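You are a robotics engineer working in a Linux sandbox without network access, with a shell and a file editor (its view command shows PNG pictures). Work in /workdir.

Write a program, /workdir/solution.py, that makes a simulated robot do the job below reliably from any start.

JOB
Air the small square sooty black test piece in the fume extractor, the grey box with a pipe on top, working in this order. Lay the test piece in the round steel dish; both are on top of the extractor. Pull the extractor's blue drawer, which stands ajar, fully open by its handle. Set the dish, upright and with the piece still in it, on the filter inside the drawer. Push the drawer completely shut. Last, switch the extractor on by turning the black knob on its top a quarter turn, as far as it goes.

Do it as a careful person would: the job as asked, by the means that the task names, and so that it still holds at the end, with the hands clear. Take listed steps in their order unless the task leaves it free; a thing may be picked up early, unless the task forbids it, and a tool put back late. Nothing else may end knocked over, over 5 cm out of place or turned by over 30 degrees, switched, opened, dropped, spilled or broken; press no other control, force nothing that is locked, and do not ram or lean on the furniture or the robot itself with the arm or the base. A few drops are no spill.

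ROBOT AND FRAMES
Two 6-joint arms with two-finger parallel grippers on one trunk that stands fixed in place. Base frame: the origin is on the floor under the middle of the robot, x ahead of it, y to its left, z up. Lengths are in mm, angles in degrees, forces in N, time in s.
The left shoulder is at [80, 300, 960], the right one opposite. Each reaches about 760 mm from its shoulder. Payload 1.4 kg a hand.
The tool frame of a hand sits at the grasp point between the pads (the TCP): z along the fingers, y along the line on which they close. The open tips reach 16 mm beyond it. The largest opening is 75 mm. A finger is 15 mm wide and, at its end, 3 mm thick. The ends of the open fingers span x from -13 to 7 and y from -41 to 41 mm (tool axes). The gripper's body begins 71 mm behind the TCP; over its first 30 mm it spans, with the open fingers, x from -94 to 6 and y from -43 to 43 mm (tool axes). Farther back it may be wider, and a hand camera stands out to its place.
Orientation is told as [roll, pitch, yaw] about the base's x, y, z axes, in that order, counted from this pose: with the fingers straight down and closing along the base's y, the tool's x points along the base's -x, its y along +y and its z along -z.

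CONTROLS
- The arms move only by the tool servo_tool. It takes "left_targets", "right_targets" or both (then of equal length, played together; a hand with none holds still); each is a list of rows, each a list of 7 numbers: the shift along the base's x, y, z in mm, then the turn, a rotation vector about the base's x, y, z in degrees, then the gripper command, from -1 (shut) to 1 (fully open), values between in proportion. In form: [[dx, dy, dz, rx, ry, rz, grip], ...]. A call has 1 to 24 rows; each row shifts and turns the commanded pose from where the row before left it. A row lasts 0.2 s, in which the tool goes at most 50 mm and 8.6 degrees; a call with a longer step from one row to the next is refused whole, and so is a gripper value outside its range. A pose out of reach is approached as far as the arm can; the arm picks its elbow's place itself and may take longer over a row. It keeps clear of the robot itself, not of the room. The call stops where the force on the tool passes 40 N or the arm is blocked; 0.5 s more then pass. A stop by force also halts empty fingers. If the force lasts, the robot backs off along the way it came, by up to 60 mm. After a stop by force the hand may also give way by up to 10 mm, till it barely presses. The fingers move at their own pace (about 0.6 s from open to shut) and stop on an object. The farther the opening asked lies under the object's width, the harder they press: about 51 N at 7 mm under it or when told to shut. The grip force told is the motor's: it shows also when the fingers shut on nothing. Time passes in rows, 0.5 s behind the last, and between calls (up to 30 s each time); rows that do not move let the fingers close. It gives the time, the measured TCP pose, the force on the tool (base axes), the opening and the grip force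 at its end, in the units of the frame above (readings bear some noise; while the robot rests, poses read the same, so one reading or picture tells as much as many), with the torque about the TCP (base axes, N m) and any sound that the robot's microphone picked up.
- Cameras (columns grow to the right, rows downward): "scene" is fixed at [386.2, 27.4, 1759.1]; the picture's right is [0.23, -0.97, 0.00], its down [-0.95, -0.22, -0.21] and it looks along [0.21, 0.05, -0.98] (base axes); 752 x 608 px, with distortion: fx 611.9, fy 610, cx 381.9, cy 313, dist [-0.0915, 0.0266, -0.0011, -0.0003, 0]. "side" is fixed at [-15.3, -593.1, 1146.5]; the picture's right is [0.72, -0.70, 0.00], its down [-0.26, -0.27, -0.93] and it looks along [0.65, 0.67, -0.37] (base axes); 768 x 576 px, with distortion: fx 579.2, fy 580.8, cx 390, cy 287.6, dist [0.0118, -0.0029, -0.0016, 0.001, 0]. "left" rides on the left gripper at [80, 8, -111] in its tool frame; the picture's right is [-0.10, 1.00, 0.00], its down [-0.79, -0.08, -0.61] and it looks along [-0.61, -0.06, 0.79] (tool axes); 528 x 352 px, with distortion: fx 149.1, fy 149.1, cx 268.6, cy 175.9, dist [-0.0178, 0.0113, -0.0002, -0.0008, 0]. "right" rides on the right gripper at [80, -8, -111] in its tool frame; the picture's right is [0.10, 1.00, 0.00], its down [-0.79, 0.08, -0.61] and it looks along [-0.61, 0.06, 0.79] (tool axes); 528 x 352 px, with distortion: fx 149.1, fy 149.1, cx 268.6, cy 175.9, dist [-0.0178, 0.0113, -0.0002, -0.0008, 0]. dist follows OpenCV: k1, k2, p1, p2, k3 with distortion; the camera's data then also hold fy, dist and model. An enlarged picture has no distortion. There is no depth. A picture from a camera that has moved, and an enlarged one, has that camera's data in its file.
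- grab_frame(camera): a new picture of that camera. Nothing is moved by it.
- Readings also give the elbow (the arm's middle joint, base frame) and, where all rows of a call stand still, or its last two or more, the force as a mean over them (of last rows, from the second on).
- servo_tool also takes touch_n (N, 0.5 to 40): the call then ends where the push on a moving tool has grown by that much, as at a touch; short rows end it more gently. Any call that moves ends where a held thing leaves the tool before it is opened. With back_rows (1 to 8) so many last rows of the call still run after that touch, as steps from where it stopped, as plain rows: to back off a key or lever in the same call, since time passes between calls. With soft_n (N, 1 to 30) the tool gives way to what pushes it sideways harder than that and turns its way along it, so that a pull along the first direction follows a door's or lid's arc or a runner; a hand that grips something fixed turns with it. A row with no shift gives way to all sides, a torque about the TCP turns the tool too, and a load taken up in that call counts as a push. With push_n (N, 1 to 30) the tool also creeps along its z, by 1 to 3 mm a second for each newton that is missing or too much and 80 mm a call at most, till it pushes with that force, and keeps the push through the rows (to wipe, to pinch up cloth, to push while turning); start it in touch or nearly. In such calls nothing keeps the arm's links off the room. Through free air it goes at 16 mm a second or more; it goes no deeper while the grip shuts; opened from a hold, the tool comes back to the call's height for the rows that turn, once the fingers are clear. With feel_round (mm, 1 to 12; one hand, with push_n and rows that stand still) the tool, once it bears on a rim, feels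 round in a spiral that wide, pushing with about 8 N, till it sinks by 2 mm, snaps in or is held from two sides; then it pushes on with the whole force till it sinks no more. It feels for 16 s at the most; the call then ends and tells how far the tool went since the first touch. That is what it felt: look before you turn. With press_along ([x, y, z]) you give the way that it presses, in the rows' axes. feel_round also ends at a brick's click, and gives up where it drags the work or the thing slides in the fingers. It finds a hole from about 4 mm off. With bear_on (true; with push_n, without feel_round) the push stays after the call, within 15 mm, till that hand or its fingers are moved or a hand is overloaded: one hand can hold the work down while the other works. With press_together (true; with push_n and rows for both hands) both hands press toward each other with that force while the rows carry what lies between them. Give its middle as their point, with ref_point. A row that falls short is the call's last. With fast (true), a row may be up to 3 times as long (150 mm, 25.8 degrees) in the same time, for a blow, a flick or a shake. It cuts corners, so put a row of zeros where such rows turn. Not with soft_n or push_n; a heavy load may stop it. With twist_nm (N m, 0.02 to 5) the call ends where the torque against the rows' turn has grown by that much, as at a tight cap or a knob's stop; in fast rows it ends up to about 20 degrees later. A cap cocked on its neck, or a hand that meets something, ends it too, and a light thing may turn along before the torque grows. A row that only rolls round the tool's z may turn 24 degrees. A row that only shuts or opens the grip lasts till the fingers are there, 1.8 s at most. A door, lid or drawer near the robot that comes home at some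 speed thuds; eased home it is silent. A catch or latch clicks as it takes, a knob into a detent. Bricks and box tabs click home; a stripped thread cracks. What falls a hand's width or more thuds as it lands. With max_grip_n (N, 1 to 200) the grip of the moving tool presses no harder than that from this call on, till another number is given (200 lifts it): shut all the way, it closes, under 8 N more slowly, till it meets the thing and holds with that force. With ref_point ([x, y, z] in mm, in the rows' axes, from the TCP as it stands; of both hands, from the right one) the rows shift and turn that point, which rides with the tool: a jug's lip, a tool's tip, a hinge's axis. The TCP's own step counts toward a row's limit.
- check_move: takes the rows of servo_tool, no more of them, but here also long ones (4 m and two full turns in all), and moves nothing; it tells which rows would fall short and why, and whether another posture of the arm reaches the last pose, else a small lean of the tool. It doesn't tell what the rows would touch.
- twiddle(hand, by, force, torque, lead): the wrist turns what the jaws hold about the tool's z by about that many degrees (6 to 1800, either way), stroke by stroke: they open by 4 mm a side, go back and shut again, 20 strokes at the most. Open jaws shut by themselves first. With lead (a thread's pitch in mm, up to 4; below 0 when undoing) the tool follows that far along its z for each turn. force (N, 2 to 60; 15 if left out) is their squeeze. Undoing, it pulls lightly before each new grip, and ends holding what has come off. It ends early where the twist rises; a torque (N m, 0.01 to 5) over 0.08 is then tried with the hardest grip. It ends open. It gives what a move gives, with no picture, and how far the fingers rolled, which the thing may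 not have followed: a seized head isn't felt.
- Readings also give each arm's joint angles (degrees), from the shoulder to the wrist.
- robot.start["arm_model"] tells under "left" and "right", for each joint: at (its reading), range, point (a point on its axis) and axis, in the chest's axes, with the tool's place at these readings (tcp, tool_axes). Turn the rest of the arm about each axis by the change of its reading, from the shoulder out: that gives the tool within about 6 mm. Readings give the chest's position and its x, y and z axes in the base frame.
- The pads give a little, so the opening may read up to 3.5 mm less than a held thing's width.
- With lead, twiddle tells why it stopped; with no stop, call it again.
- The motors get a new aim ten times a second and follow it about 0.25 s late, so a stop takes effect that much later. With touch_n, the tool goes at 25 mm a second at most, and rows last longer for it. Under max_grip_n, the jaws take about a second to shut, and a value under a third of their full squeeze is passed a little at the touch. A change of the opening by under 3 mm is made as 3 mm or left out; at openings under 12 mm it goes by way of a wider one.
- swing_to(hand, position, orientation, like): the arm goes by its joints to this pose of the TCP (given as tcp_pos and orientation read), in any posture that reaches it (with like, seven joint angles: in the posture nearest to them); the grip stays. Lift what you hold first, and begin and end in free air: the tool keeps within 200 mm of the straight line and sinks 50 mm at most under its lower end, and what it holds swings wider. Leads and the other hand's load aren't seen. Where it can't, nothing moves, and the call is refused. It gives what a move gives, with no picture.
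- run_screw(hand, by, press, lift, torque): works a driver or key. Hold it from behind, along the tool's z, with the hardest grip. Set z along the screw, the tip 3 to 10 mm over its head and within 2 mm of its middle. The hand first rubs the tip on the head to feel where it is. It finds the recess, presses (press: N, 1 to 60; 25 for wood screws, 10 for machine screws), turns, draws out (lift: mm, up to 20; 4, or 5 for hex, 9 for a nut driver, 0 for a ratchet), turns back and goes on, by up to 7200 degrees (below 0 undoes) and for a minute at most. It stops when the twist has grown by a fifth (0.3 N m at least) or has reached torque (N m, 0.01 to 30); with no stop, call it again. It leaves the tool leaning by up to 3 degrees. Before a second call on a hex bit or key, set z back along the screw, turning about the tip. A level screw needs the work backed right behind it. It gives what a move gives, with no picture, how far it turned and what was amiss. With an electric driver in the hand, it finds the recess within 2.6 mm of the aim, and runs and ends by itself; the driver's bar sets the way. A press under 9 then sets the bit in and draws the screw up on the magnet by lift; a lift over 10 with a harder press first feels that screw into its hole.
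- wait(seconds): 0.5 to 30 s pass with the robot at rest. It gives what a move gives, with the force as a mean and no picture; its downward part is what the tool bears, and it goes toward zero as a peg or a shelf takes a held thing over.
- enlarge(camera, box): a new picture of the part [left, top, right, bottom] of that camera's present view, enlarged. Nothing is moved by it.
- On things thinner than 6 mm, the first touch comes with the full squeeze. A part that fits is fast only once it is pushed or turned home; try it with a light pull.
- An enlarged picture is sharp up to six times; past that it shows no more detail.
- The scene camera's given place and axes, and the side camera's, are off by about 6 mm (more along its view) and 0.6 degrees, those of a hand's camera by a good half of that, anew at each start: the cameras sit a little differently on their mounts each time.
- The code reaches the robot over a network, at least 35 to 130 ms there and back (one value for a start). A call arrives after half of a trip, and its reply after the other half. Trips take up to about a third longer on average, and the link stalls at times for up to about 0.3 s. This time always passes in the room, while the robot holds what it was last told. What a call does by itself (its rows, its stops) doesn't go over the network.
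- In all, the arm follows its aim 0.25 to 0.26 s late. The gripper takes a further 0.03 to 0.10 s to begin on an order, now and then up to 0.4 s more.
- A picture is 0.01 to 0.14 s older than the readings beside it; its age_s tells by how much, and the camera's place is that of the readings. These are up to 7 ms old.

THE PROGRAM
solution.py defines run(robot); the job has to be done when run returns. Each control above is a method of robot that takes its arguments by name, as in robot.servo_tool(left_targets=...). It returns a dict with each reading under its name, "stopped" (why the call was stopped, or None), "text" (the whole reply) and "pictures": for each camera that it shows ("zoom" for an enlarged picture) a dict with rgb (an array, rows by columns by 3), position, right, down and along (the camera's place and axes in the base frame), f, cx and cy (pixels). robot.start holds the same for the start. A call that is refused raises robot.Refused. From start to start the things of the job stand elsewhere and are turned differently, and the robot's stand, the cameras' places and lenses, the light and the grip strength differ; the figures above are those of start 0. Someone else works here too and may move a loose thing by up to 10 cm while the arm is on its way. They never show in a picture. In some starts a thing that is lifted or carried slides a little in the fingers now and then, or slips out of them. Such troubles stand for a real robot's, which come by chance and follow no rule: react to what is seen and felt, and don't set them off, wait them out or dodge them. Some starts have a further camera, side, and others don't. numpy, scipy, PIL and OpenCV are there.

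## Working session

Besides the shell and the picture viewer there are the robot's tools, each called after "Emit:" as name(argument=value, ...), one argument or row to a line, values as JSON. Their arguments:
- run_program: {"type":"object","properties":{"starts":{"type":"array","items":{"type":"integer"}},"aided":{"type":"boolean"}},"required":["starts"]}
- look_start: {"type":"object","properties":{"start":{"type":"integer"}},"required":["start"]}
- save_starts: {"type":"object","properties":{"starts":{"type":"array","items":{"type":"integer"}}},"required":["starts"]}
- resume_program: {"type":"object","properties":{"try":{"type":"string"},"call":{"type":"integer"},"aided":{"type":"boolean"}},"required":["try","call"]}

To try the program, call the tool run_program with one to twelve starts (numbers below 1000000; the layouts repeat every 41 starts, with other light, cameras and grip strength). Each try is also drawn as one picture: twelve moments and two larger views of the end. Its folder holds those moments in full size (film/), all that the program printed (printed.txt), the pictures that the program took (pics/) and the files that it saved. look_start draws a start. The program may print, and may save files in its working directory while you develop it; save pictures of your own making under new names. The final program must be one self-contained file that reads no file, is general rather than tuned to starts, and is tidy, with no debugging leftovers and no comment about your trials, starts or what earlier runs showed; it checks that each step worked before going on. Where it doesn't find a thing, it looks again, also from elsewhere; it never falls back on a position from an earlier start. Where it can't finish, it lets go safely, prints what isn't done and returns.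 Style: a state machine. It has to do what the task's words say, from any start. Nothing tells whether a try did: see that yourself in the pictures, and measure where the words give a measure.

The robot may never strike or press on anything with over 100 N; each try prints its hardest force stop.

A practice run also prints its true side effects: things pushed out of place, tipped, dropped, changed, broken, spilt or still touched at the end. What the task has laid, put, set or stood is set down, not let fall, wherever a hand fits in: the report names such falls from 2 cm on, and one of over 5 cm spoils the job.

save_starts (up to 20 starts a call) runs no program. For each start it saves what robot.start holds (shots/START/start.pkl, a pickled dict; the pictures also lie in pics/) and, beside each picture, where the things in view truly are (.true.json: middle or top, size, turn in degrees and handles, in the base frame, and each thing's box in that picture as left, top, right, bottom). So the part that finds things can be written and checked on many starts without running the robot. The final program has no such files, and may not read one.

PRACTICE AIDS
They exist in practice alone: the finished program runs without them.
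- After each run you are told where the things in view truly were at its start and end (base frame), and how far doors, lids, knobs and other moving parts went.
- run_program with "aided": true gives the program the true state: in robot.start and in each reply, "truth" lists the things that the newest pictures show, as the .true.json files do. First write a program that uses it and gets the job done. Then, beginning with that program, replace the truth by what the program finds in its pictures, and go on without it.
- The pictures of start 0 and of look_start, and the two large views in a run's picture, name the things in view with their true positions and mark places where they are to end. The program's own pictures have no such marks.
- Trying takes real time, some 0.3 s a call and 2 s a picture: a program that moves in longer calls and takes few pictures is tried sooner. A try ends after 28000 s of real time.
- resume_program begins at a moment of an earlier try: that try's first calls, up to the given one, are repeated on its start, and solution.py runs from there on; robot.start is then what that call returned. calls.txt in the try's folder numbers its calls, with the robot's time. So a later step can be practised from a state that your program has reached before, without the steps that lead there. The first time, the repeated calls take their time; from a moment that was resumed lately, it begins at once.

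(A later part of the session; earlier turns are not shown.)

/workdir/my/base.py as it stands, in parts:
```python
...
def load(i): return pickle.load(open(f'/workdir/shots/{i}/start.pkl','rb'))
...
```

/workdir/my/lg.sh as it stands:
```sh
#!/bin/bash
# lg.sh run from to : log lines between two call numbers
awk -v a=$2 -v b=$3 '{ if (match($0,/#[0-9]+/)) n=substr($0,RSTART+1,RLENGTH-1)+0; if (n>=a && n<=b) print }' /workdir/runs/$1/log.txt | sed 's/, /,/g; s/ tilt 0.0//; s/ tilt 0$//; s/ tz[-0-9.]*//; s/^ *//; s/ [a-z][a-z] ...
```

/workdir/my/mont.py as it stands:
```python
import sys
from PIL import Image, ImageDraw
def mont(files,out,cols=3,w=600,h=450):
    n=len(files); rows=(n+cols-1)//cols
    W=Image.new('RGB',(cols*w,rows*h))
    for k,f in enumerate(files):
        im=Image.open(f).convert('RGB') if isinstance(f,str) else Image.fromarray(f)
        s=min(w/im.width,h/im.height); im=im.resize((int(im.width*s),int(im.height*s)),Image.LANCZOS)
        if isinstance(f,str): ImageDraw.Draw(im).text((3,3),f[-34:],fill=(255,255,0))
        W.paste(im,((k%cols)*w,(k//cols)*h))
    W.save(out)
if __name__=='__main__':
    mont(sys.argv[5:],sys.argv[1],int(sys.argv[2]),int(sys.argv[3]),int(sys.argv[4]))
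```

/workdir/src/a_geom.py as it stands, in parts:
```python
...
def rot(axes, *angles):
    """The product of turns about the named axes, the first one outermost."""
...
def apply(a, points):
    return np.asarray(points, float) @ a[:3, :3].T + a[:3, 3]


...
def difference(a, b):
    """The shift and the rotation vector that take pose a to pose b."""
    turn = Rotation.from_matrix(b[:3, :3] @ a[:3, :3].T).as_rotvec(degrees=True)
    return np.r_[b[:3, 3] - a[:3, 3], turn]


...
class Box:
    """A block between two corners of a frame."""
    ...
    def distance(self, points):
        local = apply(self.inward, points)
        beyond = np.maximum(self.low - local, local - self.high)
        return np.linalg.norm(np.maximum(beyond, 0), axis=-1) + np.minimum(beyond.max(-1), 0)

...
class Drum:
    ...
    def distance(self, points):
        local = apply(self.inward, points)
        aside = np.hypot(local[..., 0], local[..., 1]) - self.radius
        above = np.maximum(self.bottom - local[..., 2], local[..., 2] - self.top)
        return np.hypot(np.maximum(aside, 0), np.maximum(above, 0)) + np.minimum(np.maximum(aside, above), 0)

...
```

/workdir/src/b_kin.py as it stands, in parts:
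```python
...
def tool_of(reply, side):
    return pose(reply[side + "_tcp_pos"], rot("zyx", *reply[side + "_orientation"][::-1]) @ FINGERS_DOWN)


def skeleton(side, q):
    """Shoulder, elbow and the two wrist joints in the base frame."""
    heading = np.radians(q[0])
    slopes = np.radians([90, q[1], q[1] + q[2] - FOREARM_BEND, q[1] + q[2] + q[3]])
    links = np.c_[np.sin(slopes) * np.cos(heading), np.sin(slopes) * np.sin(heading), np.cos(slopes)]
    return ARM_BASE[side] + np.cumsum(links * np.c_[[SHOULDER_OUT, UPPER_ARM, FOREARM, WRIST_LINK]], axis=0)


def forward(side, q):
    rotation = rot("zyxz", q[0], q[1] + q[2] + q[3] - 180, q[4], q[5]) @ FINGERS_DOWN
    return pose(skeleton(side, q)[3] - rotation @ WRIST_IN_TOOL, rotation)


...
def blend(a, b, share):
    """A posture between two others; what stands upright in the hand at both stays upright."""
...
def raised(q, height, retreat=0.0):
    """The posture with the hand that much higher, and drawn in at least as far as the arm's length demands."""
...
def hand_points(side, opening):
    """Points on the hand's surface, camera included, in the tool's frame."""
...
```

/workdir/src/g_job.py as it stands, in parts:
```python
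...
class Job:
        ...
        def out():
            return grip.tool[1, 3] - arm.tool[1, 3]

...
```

```bash
cd /workdir && my/lg.sh 011_start4 56 66; echo ...; my/lg.sh 011_start4 72 99 | grep -v 'look\|spot'; echo; my/lg.sh 011_start30 12 34
```

```text
#56 r n3 d[-5,-2,0] at [-6.9,-570.2,-170.4] q[-33,65,135,-15,41,-3] F[8,13,-3] o11.5 
[171s] == let_go
#57 r n4 d[8,7,1] at [-6.6,-569.5,-170.5] q[-33,65,135,-15,41,-3] F[0,3,-1] o11.5 
#58 r n6 d[0,0,0] at [-6.9,-569.5,-169.6] q[-33,65,135,-15,41,-3] F[0,2,-3] o35.6 
#59 r n7 d[-22,-26,44] at [0.4,-603.4,-126.7] q[-42,55,137,2,40,8] F[1,0,-3] o35.6 
[187s] OPEN_DRAWER: the right arm has no clear way
[187s] == open_drawer
#60 spot drawer fixed True 0.71/236 0.40/236 [0.0,-300.1,0.0] yaw 0 true 300.0
#61 r n2 d[-7,-10,13] at [-0.9,-608.7,-123.1] q[-43,54,137,4,39,10] F[1,0,-2] o35.6 
#62 look r  jump [3.5,5.2,-0.4,0.9,-0.3,0.1] ex0.77/98 dr0.77/58 di0.21/72
#62 spot drawer hand True 0.77/58 0.18/75 [0.0,-300.1,0.0] yaw 0 true 300.0
#63 r n3 d[14,13,-30] at [2.5,-587.1,-148.3] q[-38,59,136,-6,39,2] F[-1,-1,-1] o35.6 
#64 look r  jump [4.2,-0.6,-0.2,-0.0,-0.0,0.2] ex0.75/80 dr0.75/54 di0.20/47
#64 spot drawer hand True 0.75/54 0.17/70 [0.0,-301.7,0.0] yaw 0 true 300.0
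#65 r n3 d[-1,13,-8] at [-2.0,-580.0,-158.8] q[-36,62,136,-11,39,-1] F[0,-2,2] o35.6 
#66 r n3 d[2,-3,9] at [-5.4,-581.6,-153.6] q[-36,61,137,-9,40,0] F[1,-1,-4] o35.6 
...
#72 r n5 d[6,13,-8] at [-8.3,-561.1,-171.0] q[-32,66,135,-17,42,-5] F[-1,-5,11] o11.5 
#73 r n6 d[0,0,0] at [-11.0,-559.5,-173.6] q[-31,67,135,-17,42,-5] F[0,-1,4] o35.6 
#74 r n7 d[-13,-24,40] at [-7.7,-586.7,-139.8] q[-38,59,137,-3,42,5] F[0,0,-2] o35.6 
[228s] OPEN_DRAWER: the right arm has no clear way
[228s] == open_drawer
#76 r n3 d[-10,-19,23] at [-2.4,-602.1,-124.7] q[-42,54,138,1,39,8] F[1,1,-2] o35.6 
#78 r n3 d[16,19,-35] at [-5.3,-579.5,-156.1] q[-36,61,137,-11,39,0] F[0,0,2] o35.6 
#80 r n3 d[9,4,-5] at [-1.2,-570.8,-163.4] q[-34,63,136,-14,39,-3] F[0,-1,0] o35.6 
#81 r n3 d[-5,-3,9] at [-5.4,-575.9,-157.2] q[-35,62,137,-12,40,-2] F[-1,0,-4] o35.6 
#82 r n3 d[7,-7,-2] at [3.3,-575.8,-158.4] q[-35,62,136,-12,40,-1] F[0,1,-4] o35.6 
#83 r n3 d[-6,7,1] at [-3.0,-573.8,-156.2] q[-35,61,137,-12,40,-2] F[-1,0,-2] o35.6 
#84 r n2 d[2,-5,-2] at [-0.4,-575.0,-156.8] q[-35,61,137,-12,40,-2] F[0,1,-2] o35.6 
#85 r n2 d[-2,1,0] at [-1.7,-575.0,-156.2] q[-35,61,137,-12,40,-2] F[0,1,-2] o35.6 
#86 r n6 d[8,23,-31] at [-8.9,-554.3,-185.0] q[-29,69,135,-22,40,-9] F[-1,-1,3] o35.6 
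#87 r n3 d[0,-9,14] at [-7.1,-559.7,-175.1] q[-31,66,136,-20,40,-8] F[0,1,-4] o35.6 
#88 r n3 d[7,-6,-2] at [1.4,-559.7,-175.8] q[-32,66,135,-19,40,-6] F[0,2,-1] o35.6 
#89 r n3 d[-7,6,1] at [-2.5,-559.7,-175.0] q[-31,66,135,-19,40,-6] F[0,0,-1] o35.6 
#90 r n2 d[-4,2,0] at [-9.1,-560.2,-174.1] q[-31,66,136,-19,40,-7] F[0,0,-3] o35.6 
#91 r n2 d[5,-6,-2] at [-2.6,-560.1,-175.2] q[-31,66,135,-19,40,-6] F[1,1,-2] o35.6 
#92 r n6 d[0,0,0] at [-2.6,-559.0,-173.5] q[-31,66,135,-19,41,-6] F[-1,1,0] o11.2 
#93 r n4 d[-9,1,6] at [-3.6,-561.1,-173.1] q[-32,66,136,-18,40,-6] F[3,3,-7] o11.2 
#94 r n3 d[-6,-1,3] at [-3.5,-563.2,-173.1] q[-32,66,136,-18,40,-6] F[6,10,-12] o11.2 
[260s] == let_go
#95 r n7 d[14,14,-20] at [-3.8,-548.0,-174.5] q[-30,67,135,-21,43,-8] F[-2,-5,10] o11.2 
#96 r n6 d[0,0,0] at [-8.1,-549.7,-181.1] q[-29,68,135,-22,42,-8] F[0,-1,2] o36.0 
#97 r n7 d[-11,-18,33] at [-8.4,-571.6,-154.1] q[-35,62,137,-11,42,1] F[1,1,-3] o36.0 
#98 r n20 d[41,3,333] at [13.4,-537.1,173.6] q[1,4,102,76,-1,0] F[-1,-1,-3] o36.0 
[284s] OPEN_DRAWER: the drawer is 15 mm from its stop
[284s] == open_drawer

#12 look l  jump [-2.5,-1.1,9.1,1.2,-1.0,1.0] ex0.70/107 di0.43/72 pi0.79/40
#12 spot piece hand True 0.79/40 [-63.3,129.5,0.0] yaw 4 true [-62.1,130.1,0.0] yaw 5
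#13 l n3 d[0,5,-47] at [-91.0,120.7,57.6] q[0,78,31,15,-34,-59] F[-4,-1,2] o0.0 
#14 look l  jump [-1.9,-4.9,-5.2,-0.5,0.3,-0.2] ex0.67/81 di0.25/56 pi0.82/40
#14 spot piece hand True 0.81/40 [-65.2,129.3,0.0] yaw 3 true [-62.1,130.1,0.0] yaw 5
#15 l n6 d[6,6,56] at [-92.1,122.9,86.1] q[2,75,35,6,-36,-34] F[-4,-1,-2] o0.0 
#16 look l  jump [0.2,0.4,-1.3,-0.3,0.1,0.1] ex0.65/79 di0.40/47 pi0.93/40
#16 spot piece hand True 0.93/40 [-65.2,130.1,0.0] yaw 5 true [-62.1,130.1,0.0] yaw 5
#17 l n3 d[-1,-4,-47] at [-89.8,124.0,69.3] q[1,74,41,-4,-34,-33] F[-10,0,3] o0.0 
#18 look l  jump [-0.6,3.6,-2.6,0.0,0.1,0.5] ex0.64/80 di0.31/49 pi0.90/40
#18 spot piece hand True 0.90/40 [-65.1,130.0,0.0] yaw 5 true [-62.1,130.1,0.0] yaw 5
#19 l n4 d[-3,-4,-20] at [-91.7,121.0,38.1] q[1,77,40,-3,-35,-33] F[-12,0,2] o0.0 
#20 l n3 d[3,2,15] at [-91.1,122.3,41.7] q[1,77,40,-3,-35,-33] F[1,0,0] o0.0 
[103s] == touch_down
#21 l n6 d[-4,1,-33] at [-92.5,122.3,23.3] q[1,79,40,-4,-34,-33] F[-3,0,2] o0.0 
#22 l n4 d[3,-1,18] at [-90.9,120.9,24.3] q[1,79,40,-5,-35,-33] F[-7,0,-1] o0.0 
#23 l n2 d[1,4,5] at [-92.3,122.5,25.1] q[1,79,41,-6,-35,-33] F[10,1,-3] o0.0 
#24 l n5 d[0,-2,-19] at [-89.4,123.7,26.8] q[1,79,40,-7,-35,-33] F[-5,0,2] o0.0 
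#25 l n3 d[-2,1,-4] at [-90.8,123.8,22.8] q[1,80,40,-6,-34,-33] F[1,0,2] o0.0 
#26 l n4 d[-3,-1,-7] at [-91.5,122.4,17.1] q[1,80,40,-6,-35,-33] F[-3,-1,2] o0.0 
#27 l n3 d[0,-1,-6] at [-90.3,122.3,15.5] q[1,80,40,-7,-35,-33] F[-5,0,4] o0.0 
#28 l n3 d[2,2,2] at [-89.9,124.7,16.4] q[1,81,39,-7,-34,-33] F[-3,0,2] o0.0 
#29 l n5 d[-6,-1,-12] at [-90.8,124.5,14.9] q[1,80,40,-8,-35,-33] F[-2,0,2] o0.0 
#30 l n15 d[-71,55,20] at [-180.4,106.1,9.7] q[7,62,79,-25,-40,-36] F[6,-1,-2] o0.0 
[115s] == let_go
#31 l n3 d[3,0,7] at [-180.8,106.3,10.0] q[7,62,79,-25,-41,-36] F[4,0,-2] o0.0 
#32 l n8 d[2,-1,60] at [-182.7,106.1,63.3] q[7,55,79,-17,-41,-36] F[3,-1,-2] o0.0 
[117s] == take_piece
#33 spot dish fixed True 0.75/120 [-124.3,-20.0,0.0] yaw 0 true [-125.1,-20.5,0.0] yaw -17
#34 spot piece fixed True 0.93/40 0.49/40 [-63.8,129.2,0.0] yaw 5 true [-64.2,129.4,0.0] yaw 5
[122s] == draw_piece_nearer
```

View /workdir/runs/011_start4/film.png

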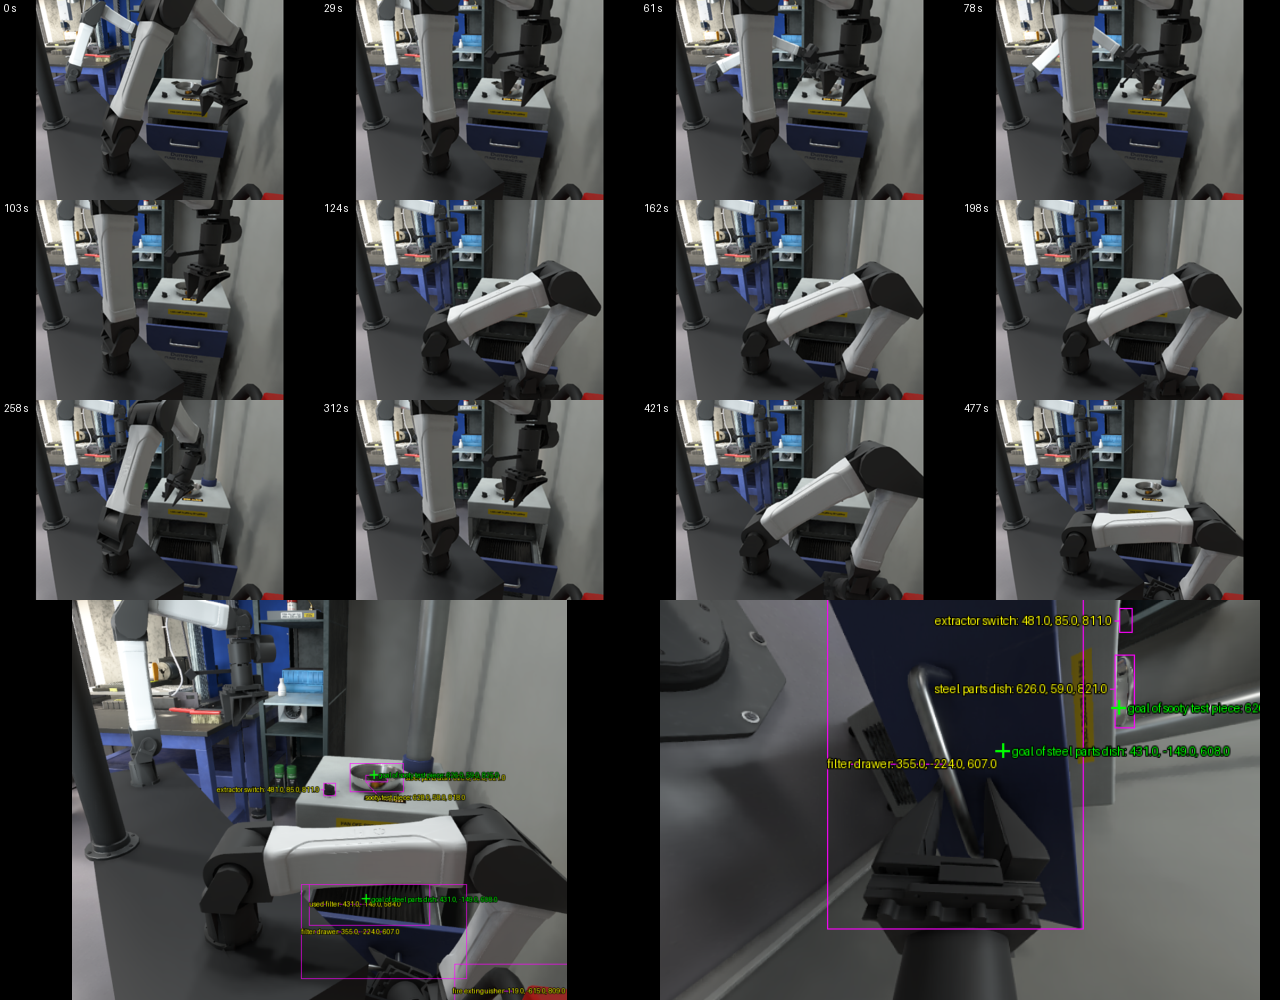

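```bash
cd /workdir && for r in 011_start30 011_start6; do my/lg.sh $r 0 141 | awk '/== let_go/{print p2; print p1} /spot piece fixed/{print} {p2=p1;p1=$0}' | head -24 | cut -c1-120; echo; done; grep -n . runs/011_start4/calls.txt | sed -n '50,62p' | cut -c1-250; cat > solution.py <<'E'
def run(robot):
    print(robot.start['text'][:1500])
E
```

```text
#9 spot piece fixed True 0.93/40 0.48/40 [-61.7,129.7,0.0] yaw 5 true [-62.1,130.1,0.0] yaw 5
#29 l n5 d[-6,-1,-12] at [-90.8,124.5,14.9] q[1,80,40,-8,-35,-33] F[-2,0,2] o0.0 
#30 l n15 d[-71,55,20] at [-180.4,106.1,9.7] q[7,62,79,-25,-40,-36] F[6,-1,-2] o0.0 
#34 spot piece fixed True 0.93/40 0.49/40 [-63.8,129.2,0.0] yaw 5 true [-64.2,129.4,0.0] yaw 5
#37 spot piece fixed False 0.50/40 0.49/40 [-63.8,129.2,0.0] yaw 5 true [-64.2,129.4,0.0] yaw 5
#38 spot piece fixed True 0.84/40 [-63.4,129.5,0.0] yaw 5 true [-64.2,129.4,0.0] yaw 5
#53 l n3 d[1,4,-5] at [-88.6,125.0,18.5] q[2,82,37,-6,-36,-34] F[-7,0,4] o0.0 
#54 l n17 d[-81,58,20] at [-191.4,105.7,12.2] q[8,60,81,-24,-43,-38] F[9,1,-5] o0.0 
#58 spot piece fixed True 0.93/40 0.49/40 [-69.4,127.5,0.0] yaw 4 true [-69.9,128.0,0.0] yaw 4
#63 spot piece fixed False 0.94/20 0.50/40 [-70.9,127.8,0.0] yaw 4 true [-69.9,128.0,0.0] yaw 4
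#64 spot piece fixed True 0.86/33 [-69.2,127.8,0.0] yaw 4 true [-69.9,128.0,0.0] yaw 4
#70 l n4 d[-2,1,-9] at [-95.3,123.6,17.9] q[2,78,48,-18,-37,-31] F[0,0,3] o0.0 
#71 l n15 d[-72,52,23] at [-185.6,105.1,11.2] q[8,62,83,-33,-42,-34] F[5,0,-3] o0.0 
#75 spot piece fixed True 0.93/40 0.49/40 [-75.5,125.7,0.0] yaw 4 true [-76.3,125.9,0.0] yaw 4
#80 spot piece fixed False 0.94/22 0.49/40 [-76.9,125.7,0.0] yaw 4 true [-76.3,125.9,0.0] yaw 4
#81 spot piece fixed True 0.86/35 [-75.2,125.9,0.0] yaw 4 true [-76.3,125.9,0.0] yaw 4
#87 l n3 d[-1,-4,-6] at [-100.4,122.5,18.0] q[4,80,44,-15,-39,-12] F[2,1,2] o0.0 
#88 l n16 d[-71,55,22] at [-192.0,105.8,11.0] q[10,63,80,-30,-44,-15] F[6,1,-3] o0.0 
#92 spot piece fixed True 0.93/40 0.49/40 [-79.7,124.5,0.0] yaw 3 true [-80.5,124.5,0.0] yaw 3
#97 spot piece fixed False 0.94/23 0.48/40 [-81.3,124.5,0.0] yaw 4 true [-80.5,124.5,0.0] yaw 3
#98 spot piece fixed True 0.86/33 [-79.4,124.7,0.0] yaw 4 true [-80.5,124.5,0.0] yaw 3
#105 l n3 d[-1,-2,-6] at [-104.0,121.5,17.3] q[4,79,47,-16,-38,-12] F[-5,0,3] o0.0 
#106 l n14 d[-65,46,22] at [-183.8,103.1,10.6] q[9,63,79,-30,-43,-14] F[8,0,-3] o0.0 
#110 spot piece fixed True 0.93/40 0.49/40 [-82.3,123.5,0.0] yaw 3 true [-82.6,123.8,0.0] yaw 3

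#9 spot piece fixed True 0.92/40 0.39/32 [-82.0,87.7,0.0] yaw 13 true [-82.6,87.0,0.0] yaw 13
#21 l n4 d[-1,0,-8] at [-98.4,85.8,19.0] q[3,78,43,-12,-33,-14] F[0,0,2] o0.0 
#22 l n14 d[-68,44,18] at [-178.5,64.7,12.1] q[8,62,78,-27,-38,-16] F[6,0,0] o0.0 
#26 spot piece fixed True 0.93/40 0.35/34 [-86.8,86.2,0.0] yaw 12 true [-88.3,85.6,0.0] yaw 12
#31 spot piece fixed True 0.92/31 [-86.9,86.2,0.0] yaw 12 true [-88.3,85.6,0.0] yaw 12
#36 l n2 d[2,-1,0] at [-104.4,84.3,19.6] q[4,78,49,-21,-36,-12] F[-9,1,4] o0.0 
#37 l n14 d[-68,49,12] at [-184.0,66.7,12.1] q[9,63,80,-34,-42,-14] F[9,0,-3] o0.0 
#41 spot piece fixed True 0.93/40 0.33/33 [-95.9,83.8,0.0] yaw 12 true [-97.5,83.4,0.0] yaw 12
#56 l n6 d[-4,2,-16] at [-115.0,76.8,19.6] q[2,73,46,2,-34,-40] F[-6,-1,3] o0.0 
#57 l n13 d[-55,41,22] at [-187.8,60.7,13.4] q[7,59,76,-10,-38,-44] F[5,0,-2] o0.0 
#61 spot piece fixed True 0.93/40 0.34/34 [-101.5,81.8,0.0] yaw 11 true [-102.4,81.3,0.0] yaw 11
#71 l n5 d[-5,1,-12] at [-118.1,79.0,19.3] q[2,72,50,-2,-34,-41] F[7,0,1] o0.0 
#72 l n12 d[-49,33,21] at [-181.8,61.1,12.7] q[6,60,75,-12,-37,-43] F[7,0,-2] o0.0 
#76 spot piece fixed True 0.93/40 0.40/33 [-108.2,79.6,0.0] yaw 10 true [-108.8,79.2,0.0] yaw 10
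#82 spot piece fixed True 0.92/30 [-108.2,79.6,0.0] yaw 10 true [-108.8,79.2,0.0] yaw 10
#97 l n4 d[4,4,-9] at [-126.3,-58.7,39.0] q[-12,47,84,-6,1,-1] F[5,-1,0] o49.3 
#98 l n3 d[-1,-3,-2] at [-125.4,-59.7,38.2] q[-13,48,85,-6,1,-1] F[-5,1,0] o49.3 
#104 spot piece fixed True 0.95/40 [-121.9,-57.0,13.5] yaw 32 true [-122.2,-57.3,14.0] yaw 33
#118 r n3 d[-3,-4,2] at [-5.2,-567.1,-174.5] q[-6,60,137,-43,14,-43] F[9,7,-20] o11.7 
#119 r n3 d[-4,-3,2] at [-5.7,-567.9,-174.5] q[-7,60,137,-44,14,-43] F[14,12,-25] o11.9 
#126 spot piece fixed True 0.95/40 [-122.0,-57.0,13.5] yaw 32 true [-122.2,-57.3,14.0] yaw 33

50:50 116.4 s servo_tool
51:51 121.0 s servo_tool
52:52 122.5 s servo_tool
53:53 123.9 s servo_tool
54:54 125.2 s servo_tool
55:55 126.7 s servo_tool
56:56 127.9 s servo_tool
57:57 129.4 s servo_tool
58:58 131.4 s servo_tool
59:59 133.5 s servo_tool
60:60 144.3 s enlarge
61:61 148.1 s servo_tool
62:62 148.3 s grab_frame
```

Emit:
resume_program(
  try="011_start4",
  call=61,
)

```text
start 4: the program ran to its end; ended at 148 s after 0 calls; force stops 0; side effects: none; picture: runs/012_start4/film.png
truly, at the start (base frame, mm): sooty test piece middle [673.0, 221.0, 804.0], turned -91.0 degrees; steel parts dish middle [626.0, 59.0, 821.0], turned 130.0 degrees; filter drawer middle [511.0, -68.0, 607.0], slid to 60.0 (shut 0.0, open 300.0); used filter middle [587.0, 7.0, 584.0], turned -45.0 degrees; extractor switch middle [481.0, 85.0, 811.0], turned to 0.0 degrees (shut 0.0, open 90.0); fire extinguisher middle [119.0, -615.0, 809.0], turned -135.0 degrees
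truly, at the end (base frame, mm): sooty test piece middle [628.0, 58.0, 818.0], turned -113.0 degrees; steel parts dish middle [626.0, 59.0, 821.0], turned 130.0 degrees; filter drawer middle [342.0, -238.0, 607.0], slid to 300.0 (shut 0.0, open 300.0); used filter middle [417.0, -163.0, 584.0], turned -45.0 degrees; extractor switch middle [481.0, 85.0, 811.0], turned to 0.0 degrees (shut 0.0, open 90.0); fire extinguisher middle [119.0, -615.0, 809.0], turned -135.0 degrees
truly, parts that move: filter drawer slides from 0 (shut) to 300 (open) mm: 60 at the start, 60 to 300 on the way, 300 at the end; extractor switch turns from 0 (shut) to 90 (open) degrees: 0 at the start, 0 to 0 on the way, 0 at the end
t: 148.1
left_tcp_pos: [304.6, 300.2, 987.7]
left_orientation: [0.0, -0.1, -0.4]
left_ft_force: [1.7, -0.1, -0.2]
left_torque: [-0.05, -0.03, 0.0]
left_opening: 61.9
left_finger_force: 0.1
left_joint angles: [0.0, 3.4, 0.0, 99.3, 77.2, 90.0, -0.4]
left_elbow: [96.0, 300.1, 1223.9]
right_tcp_pos: [240.5, -330.5, 674.6]
right_orientation: [40.9, 8.2, -35.4]
right_ft_force: [0.4, 0.5, -2.5]
right_torque: [0.04, -0.06, 0.02]
right_opening: 35.6
right_finger_force: 0.0
right_joint angles: [-42.8, 53.7, 0.0, 137.0, 3.6, 50.6, -9.5]
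right_elbow: [231.1, -457.9, 1115.8]
right hand out of reach, approached as far as the arm can: row 1 (row 1: the arm would meet the robot's body; short by 3.0 mm and 0.0 degrees)
right joints allow a turn about the tool's z of: [0.0, -110.0]
chest position: [0.1, -0.1, 959.8]
chest axes: [[1.0, 0.0, 0.0], [0.0, 1.0, 0.0], [0.0, 0.0, 1.0]]
```

```bash
cd /workdir && cat src/[a-f]_*.py > solution.py && cat >> solution.py <<'E'
def run(robot):
    import pickle
    rng=np.random.default_rng(1); out=[]
    r=robot.start
    for side in ('right','left'):
        T0=tool_of(r,side); n=0
        P=Box((-80,-425,843),(160,425,893))
        while n<260:
            q=rng.uniform([-100,20,70,-84,-70,-110],[100,100,168,84,70,110]); T=forward(side,q)
            pts=apply(T,hand_points(side,75)); sk=skeleton(side,q)
            d=min(P.distance(pts).min(),P.distance(np.vstack([np.linspace(sk[1],sk[2],8),sk[3]])).min()-40)
            if not -5<d<55 or T[0,3]<120: continue
            n+=1
            far=raised(q,0,-130); far[0]*=0.3; Ts=[T0,forward(side,far),forward(side,blend(far,q,.5)),T]
            c=robot.check_move(**{side+'_targets':[[*map(float,difference(a,b)),1.0] for a,b in zip(Ts,Ts[1:])]})
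            out.append((side,q,c['text']))
    print({k:v for k,v in c.items() if k!='text'}.keys())
    pickle.dump(out,open('chk.pkl','wb'))
E
```

```text
(no output)
```

Emit:
run_program(
  starts=[4],
  aided=true,
)

```text
start 4: the program ran to its end; ended at 73 s after 520 calls; force stops 0; side effects: none; picture: runs/013_start4/film.png
truly, at the start (base frame, mm): sooty test piece middle [673.0, 221.0, 804.0], turned -91.0 degrees; steel parts dish middle [626.0, 59.0, 821.0], turned 130.0 degrees; filter drawer middle [511.0, -68.0, 607.0], slid to 60.0 (shut 0.0, open 300.0); used filter middle [587.0, 7.0, 584.0], turned -45.0 degrees; extractor switch middle [481.0, 85.0, 811.0], turned to 0.0 degrees (shut 0.0, open 90.0); fire extinguisher middle [119.0, -615.0, 809.0], turned -135.0 degrees
truly, at the end (base frame, mm): sooty test piece middle [673.0, 221.0, 804.0], turned -91.0 degrees; steel parts dish middle [626.0, 59.0, 821.0], turned 130.0 degrees; filter drawer middle [511.0, -68.0, 607.0], slid to 60.0 (shut 0.0, open 300.0); used filter middle [587.0, 7.0, 584.0], turned -45.0 degrees; extractor switch middle [481.0, 85.0, 811.0], turned to 0.0 degrees (shut 0.0, open 90.0); fire extinguisher middle [119.0, -615.0, 809.0], turned -135.0 degrees
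truly, parts that move: filter drawer slides from 0 (shut) to 300 (open) mm: 60 at the start, 60 to 60 on the way, 60 at the end; extractor switch turns from 0 (shut) to 90 (open) degrees: 0 at the start, 0 to 0 on the way, 0 at the end
dict_keys(['stopped', 'left hand would fall short', 'truth', 'pictures'])
```

```bash
cd /workdir/my && cat > t9.py <<'E'
from dev import *
import re,collections
D=pickle.load(open('../runs/013_start4/chk.pkl','rb'))
print(collections.Counter(re.sub(r'[-\d.]+','N',t)[:150] for _,_,t in D).most_common(4))
P=Box((-80,-425,843),(160,425,893)); rows=[]
for side,q,t in D:
    T=forward(side,q); L=hand_points(side,75); pts=apply(T,L); sk=skeleton(side,q); d=P.distance(pts)
    cam=apply(T,(87.5,9 if side=='left' else -9,-120.5))
    rows.append((("meet" in t),d[L[:,0]>15].min(),d[L[:,0]<=15].min(),P.distance(np.linspace(sk[1],sk[2],8)).min(),P.distance(sk[3]),*cam,*q,'fall short' in t))
R=np.array(rows); np.set_printoptions(precision=0)
print(R[:,0].sum(),R[:,-1].sum())
for k,nm,off in((1,'cam',0),(2,'hand',0),(3,'fore',40),(4,'wrist',40)):
    m=(R[:,1:5]-[0,0,40,40]).argmin(1)==k-1
    print(nm,'blocked',np.sort(R[m&(R[:,0]>0),k])[-14:],'free',np.sort(R[m&(R[:,-1]==0),k])[:14])
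q=np.array([-42.8,53.7,137,3.6,39.4,9.5]); T=forward('right',q); L=hand_points('right',36); d=P.distance(apply(T,L)); print(d.min(),L[d.argmin()],apply(T,L[d.argmin()]),skeleton('right',q))
E
python3 t9.py
```

```text
[('every row is in reach', 327), ("left hand would fall short: row N (row N: the arm would meet the robot's body; short by N mm and N degrees; no clear posture reaches the last pose fro", 59), ("right hand would fall short: row N (row N: the arm would meet the robot's body; short by N mm and N degrees; no clear posture reaches the last pose fr", 44), ('right hand would fall short: row N, N (row N: joint N at its end (N is at the shoulder); short by N mm and N degrees; another posture of the arm reach', 18)]
116.0 193.0
cam blocked [ 4.  6.  7. 10. 11. 12. 15. 29. 30. 35. 39. 46. 47. 47.] free [-3. -2.  0.  2.  3.  5.  6.  6.  9. 10. 11. 12. 12. 13.]
hand blocked [ 5.  5.  6.  6.  6.  7.  9. 12. 14. 18. 23. 24. 28. 32.] free [ 5.  7.  7.  9. 10. 10. 14. 14. 15. 19. 20. 22. 23. 24.]
fore blocked [59. 60. 62. 62. 64. 64. 64. 65. 65. 67. 67. 68. 70. 76.] free [37. 39. 40. 40. 41. 41. 41. 44. 44. 44. 45. 45. 45. 46.]
wrist blocked [42. 42. 44. 45. 46. 48. 49. 49. 51. 53. 55. 58. 90.] free [37. 41. 43. 43. 45. 47. 54. 55. 58. 64. 68. 68. 72. 82.]
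52.395119655294025 [  85.    2. -137.] [ 133. -362.  791.] [[  75. -314.  960.]
 [ 231. -458. 1116.]
 [ 241. -467.  864.]
 [ 227. -455.  793.]]
```

```bash
cd /workdir/my && cat >> t9.py <<'E'
print()
for (side,q,t),r in zip(D,R):
    m=(r[1:5]-[0,0,40,40]).min()
    if r[0] and m>16:
        sk=skeleton(side,q); print(side[0],r[1:5],'q',q,'cam',r[5:8],'j4',sk[2],'j5',sk[3],re.findall(r'short: row ([\d, ]+)',t),re.findall(r'short by ([\d.]+)',t))
print('free and close')
for (side,q,t),r in zip(D,R):
    if not r[-1] and min(r[3:5])<46:
        sk=skeleton(side,q); print(side[0],r[1:5],'q',q,'j4',sk[2],'j5',sk[3])
E
python3 t9.py | tail -n +11
```

```text
r [118.  23. 112.  70.] q [ -42.   28.  143.   25.   15. -103.] cam [ 329. -359.  875.] j4 [ 240. -464.  962.] j5 [ 225. -450.  891.] ['3 '] ['14.0']
r [ 70.  32.  82. 120.] q [ 51.  57. 125. -31.  68. -25.] cam [ 146. -100.  757.] j4 [247. -73. 858.] j5 [270. -46. 793.] ['3 '] ['26.0']
r [245. 137.  67. 173.] q [ 27.  95. 138. -75.  17.  78.] cam [ 253. -326.  590.] j4 [ 167. -245.  742.] j5 [ 191. -233.  673.] ['3 '] ['4.0']
r [37. 66. 59. 96.] q [-88.  66. 146. -20.  60. -18.] cam [ 117. -341.  789.] j4 [  67. -482.  829.] j5 [  66. -467.  757.] ['2, 3 '] ['16.0']
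r [191. 113.  65. 146.] q [-62.  89. 132.  12.  56.  86.] cam [  29. -316.  616.] j4 [ 137. -448.  742.] j5 [ 110. -395.  697.] ['3 '] ['7.0']
r [257. 137.  62. 181.] q [-93.  99. 139. -52.  43.  74.] cam [  -5. -355.  544.] j4 [  55. -405.  736.] j5 [  55. -398.  662.] ['2, 3 '] ['19.0']
r [251. 121.  58. 172.] q [-99.  96. 139. -61.  65.  80.] cam [  27. -422.  532.] j4 [  41. -415.  744.] j5 [  40. -423.  671.] ['3 '] ['73.0']
r [ 39.  80. 109. 113.] q [-18.  40. 147. -11.  34.   2.] cam [ 156. -316.  784.] j4 [ 267. -366.  913.] j5 [ 273. -368.  839.] ['3 '] ['16.0']
r [ 35. 102. 153. 153.] q [-13.  80. 120.  37.  55.  15.] cam [ 131. -302.  788.] j4 [ 304. -354.  754.] j5 [ 242. -340.  714.] ['3 '] ['39.0']
r [ 48.  97.  70. 129.] q [-54.  79. 131.  12.  42.  -5.] cam [ 111. -314.  778.] j4 [ 183. -471.  770.] j5 [ 154. -431.  714.] ['3 '] ['36.0']
l [ 93.  24. 135.  93.] q [ -7.  56. 138.  29. -48.  95.] cam [275. 149. 851.] j4 [295. 270. 857.] j5 [245. 276. 803.] ['3 '] ['28.0']
l [102.  52. 123.  90.] q [ 54.  65. 121.  54. -25. -93.] cam [ 70. 481. 723.] j4 [233. 535. 821.] j5 [195. 483. 784.] ['3 '] ['7.0']
l [46. 39. 76. 84.] q [ 84.  40. 151. -19. -53.  -4.] cam [ 94. 383. 778.] j4 [ 82. 499. 911.] j5 [ 83. 508. 838.] ['2, 3 '] ['5.0']
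l [209.  84.  59. 129.] q [ -30.   74.  145.  -67.  -29. -107.] cam [357. 227. 676.] j4 [206. 215. 804.] j5 [237. 197. 740.] ['3 '] ['6.0']
l [51. 44. 65. 71.] q [ 74.  59. 146.  -1. -64.  95.] cam [211. 475. 871.] j4 [113. 490. 849.] j5 [105. 461. 782.] ['3 '] ['14.0']
l [108.  18.  83.  61.] q [-51.  48. 128.  34. -18. -99.] cam [295. 180. 746.] j4 [243.  71. 896.] j5 [220. 100. 832.] ['3 '] ['56.0']
l [104.  36.  67.  69.] q [ 60.  71. 136.  42. -45. -96.] cam [ 26. 359. 709.] j4 [166. 483. 800.] j5 [132. 423. 774.] ['2, 3 '] ['4.0']
l [170. 111.  64. 144.] q [ 62.  73. 137. -79. -65.   9.] cam [184. 436. 639.] j4 [154. 478. 793.] j5 [180. 528. 745.] ['3 '] ['25.0']
l [206. 125.  64. 153.] q [ -3.  92. 144. -77. -17.  18.] cam [ 90. 254. 618.] j4 [173. 295. 764.] j5 [199. 294. 695.] ['3 '] ['24.0']
l [38. 25. 65. 58.] q [-81.  48. 100. -52.  56.  97.] cam [ 118. -303.  943.] j4 [122. -92. 958.] j5 [ 133. -165.  951.] ['3 '] ['24.0']
l [ 77.  28. 161. 130.] q [-95.  36.  97. -18.  47. -57.] cam [140. -95. 986.] j4 [  28.  -94. 1054.] j5 [  23. -161. 1023.] ['3 '] ['67.0']
l [ 29.  87.  78. 118.] q [-48.  56. 131. -40. -19.  99.] cam [171. -32. 802.] j4 [240.  99. 857.] j5 [267.  69. 795.] ['3 '] ['10.0']
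l [ 47. 138. 126. 171.] q [ 85.  77. 124.  -2. -64.  37.] cam [144. 421. 777.] j4 [ 82. 541. 768.] j5 [ 80. 516. 698.] ['3 '] ['26.0']
l [ 47. 123. 159. 154.] q [  9.  67. 127.  17. -18.  13.] cam [157. 281. 784.] j4 [319. 341. 812.] j5 [281. 335. 749.] ['3 '] ['15.0']
l [ 30. 100. 148. 129.] q [ 14.  59. 133.  19.   2. -34.] cam [145. 407. 797.] j4 [309. 362. 846.] j5 [273. 353. 782.] ['3 '] ['31.0']
l [ 85. 129.  64. 158.] q [ 31.  88. 139. -80.  58. -69.] cam [ 99. 446. 744.] j4 [185. 374. 759.] j5 [219. 395. 696.] ['3 '] ['8.0']
l [180. 122.  62. 150.] q [-38.  81. 138. -40.  27.  15.] cam [ 97. 270. 644.] j4 [197. 193. 773.] j5 [199. 192. 699.] ['3 '] ['7.0']
l [ 46. 102. 127. 131.] q [-32.  64. 126.  19.   0.  -3.] cam [155. 260. 784.] j4 [291. 154. 825.] j5 [261. 173. 760.] ['3 '] ['24.0']
l [198. 150.  60. 172.] q [-28.  97. 140. -61.   8. -21.] cam [ 83. 358. 627.] j4 [154. 250. 745.] j5 [158. 248. 671.] ['3 '] ['16.0']
l [151. 135.  68. 165.] q [ 75.  86. 136. -70. -27.  76.] cam [228. 411. 687.] j4 [103. 455. 756.] j5 [112. 488. 690.] ['3 '] ['70.0']
free and close
r [118.  57.  44.  83.] q [ 34.  46. 156. -62. -60. -23.] j4 [ 204. -204.  894.] j5 [ 243. -178.  837.]
r [230. 162.  40. 193.] q [ 64.  92.  75. -35. -36.  90.] j4 [237.  58. 728.] j5 [261. 108. 679.]
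r [18. 19. 95. 41.] q [  73.   40.  107.   -4.  -63. -106.] j4 [167.  59. 988.] j5 [180. 101. 929.]
r [111.  54.  41.  85.] q [ 29.  41. 161. -68. -36. -29.] j4 [ 197. -225.  911.] j5 [ 245. -200.  860.]
r [171.  63.  41.  94.] q [  67.   68.   96.   18.  -58. -105.] j4 [214.  59. 840.] j5 [213.  57. 766.]
r [103.  17.  85.  45.] q [ 60.  25. 142. -17. -34.  73.] j4 [182. -86. 976.] j5 [201. -53. 912.]
r [52. 43. 44. 73.] q [ 48.  39. 150. -53. -26. -96.] j4 [ 198. -144.  914.] j5 [ 233. -105.  862.]
r [46. 65. 41. 92.] q [ -6.  56. 161. -78.  32. -76.] j4 [ 201. -314.  876.] j5 [ 250. -319.  821.]
r [100.  17.  45.  57.] q [ -31.   37.  161.  -36.  -69. -107.] j4 [ 197. -383.  918.] j5 [ 217. -395.  848.]
l [77. 14. 79. 43.] q [-68.  42. 111.   5.  68. 100.] j4 [193. -35. 965.] j5 [203. -60. 896.]
l [257. 135.  37. 178.] q [-59.  86. 115. -64.  43.  26.] j4 [188.  86. 728.] j5 [214.  43. 674.]
l [66. 65. 45. 94.] q [ 33.  65. 149. -34. -45.  78.] j4 [204. 395. 834.] j5 [203. 395. 760.]
l [197. 168.  39. 193.] q [-64.  89.  80.  24.  25. -56.] j4 [231. -48. 733.] j5 [223. -32. 661.]
l [63. 13. 49. 37.] q [-71.  33. 143. -77.  26. -42.] j4 [137.  71. 942.] j5 [160.   2. 930.]
l [107.  59.  44.  79.] q [-65.  61. 107. -18.  61.  -7.] j4 [210. -27. 863.] j5 [226. -61. 799.]
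l [108.  28.  40.  54.] q [ 59.  36. 157. -37. -34. -84.] j4 [150. 453. 922.] j5 [166. 479. 854.]
l [117.  39.  45.  72.] q [ -35.   35.  161.  -56.   51. -104.] j4 [193. 209. 925.] j5 [232. 182. 868.]
l [53. 17. 53. 43.] q [ 61.  30. 158. -20.  19.  59.] j4 [145. 455. 936.] j5 [152. 468. 864.]
```

```bash
cd /workdir/my && cat > t9b.py <<'E'
from dev import *
D=pickle.load(open('../runs/013_start4/chk.pkl','rb'))
S=[]
for side,q,t in D:
    if 'fall short' in t and 'meet' not in t: continue
    T=forward(side,q); L=hand_points(side,75); sk=skeleton(side,q)
    motor=sk[3]+40*rot("zy",q[0],q[1:4].sum()-180)@X
    S.append(('meet' in t,apply(T,L),np.vstack([np.linspace(sk[1],sk[2],8),sk[3],motor])))
res=[]
for x,y,z,r,m in itertools.product((155,160,170),(425,435),(770,785,800,815,843),(22,28,34,42),(0,5,10)):
    P=[Box((-80,-y,z),(x,y,893))]
    pred=[min(min(p.distance(a).min(),p.distance(b).min()-r) for p in P)<m for _,a,b in S]
    fn=sum(s[0] and not p for s,p in zip(S,pred)); fp=sum(p and not s[0] for s,p in zip(S,pred)); res.append((fn+fp,fn,fp,x,y,z,r,m))
print(*sorted(res)[:8],sep='\n')
E
python3 t9b.py
```

```text
(np.int64(30), 10, np.int64(20), 155, 435, 800, 42, 5)
(np.int64(32), 16, np.int64(16), 155, 425, 800, 42, 5)
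(np.int64(33), 15, np.int64(18), 160, 435, 800, 34, 5)
(np.int64(33), 21, np.int64(12), 155, 425, 785, 42, 0)
(np.int64(34), 13, np.int64(21), 160, 425, 785, 42, 0)
(np.int64(34), 19, np.int64(15), 155, 435, 785, 42, 0)
(np.int64(34), 20, np.int64(14), 160, 425, 800, 34, 5)
(np.int64(35), 10, np.int64(25), 160, 435, 785, 42, 0)
```

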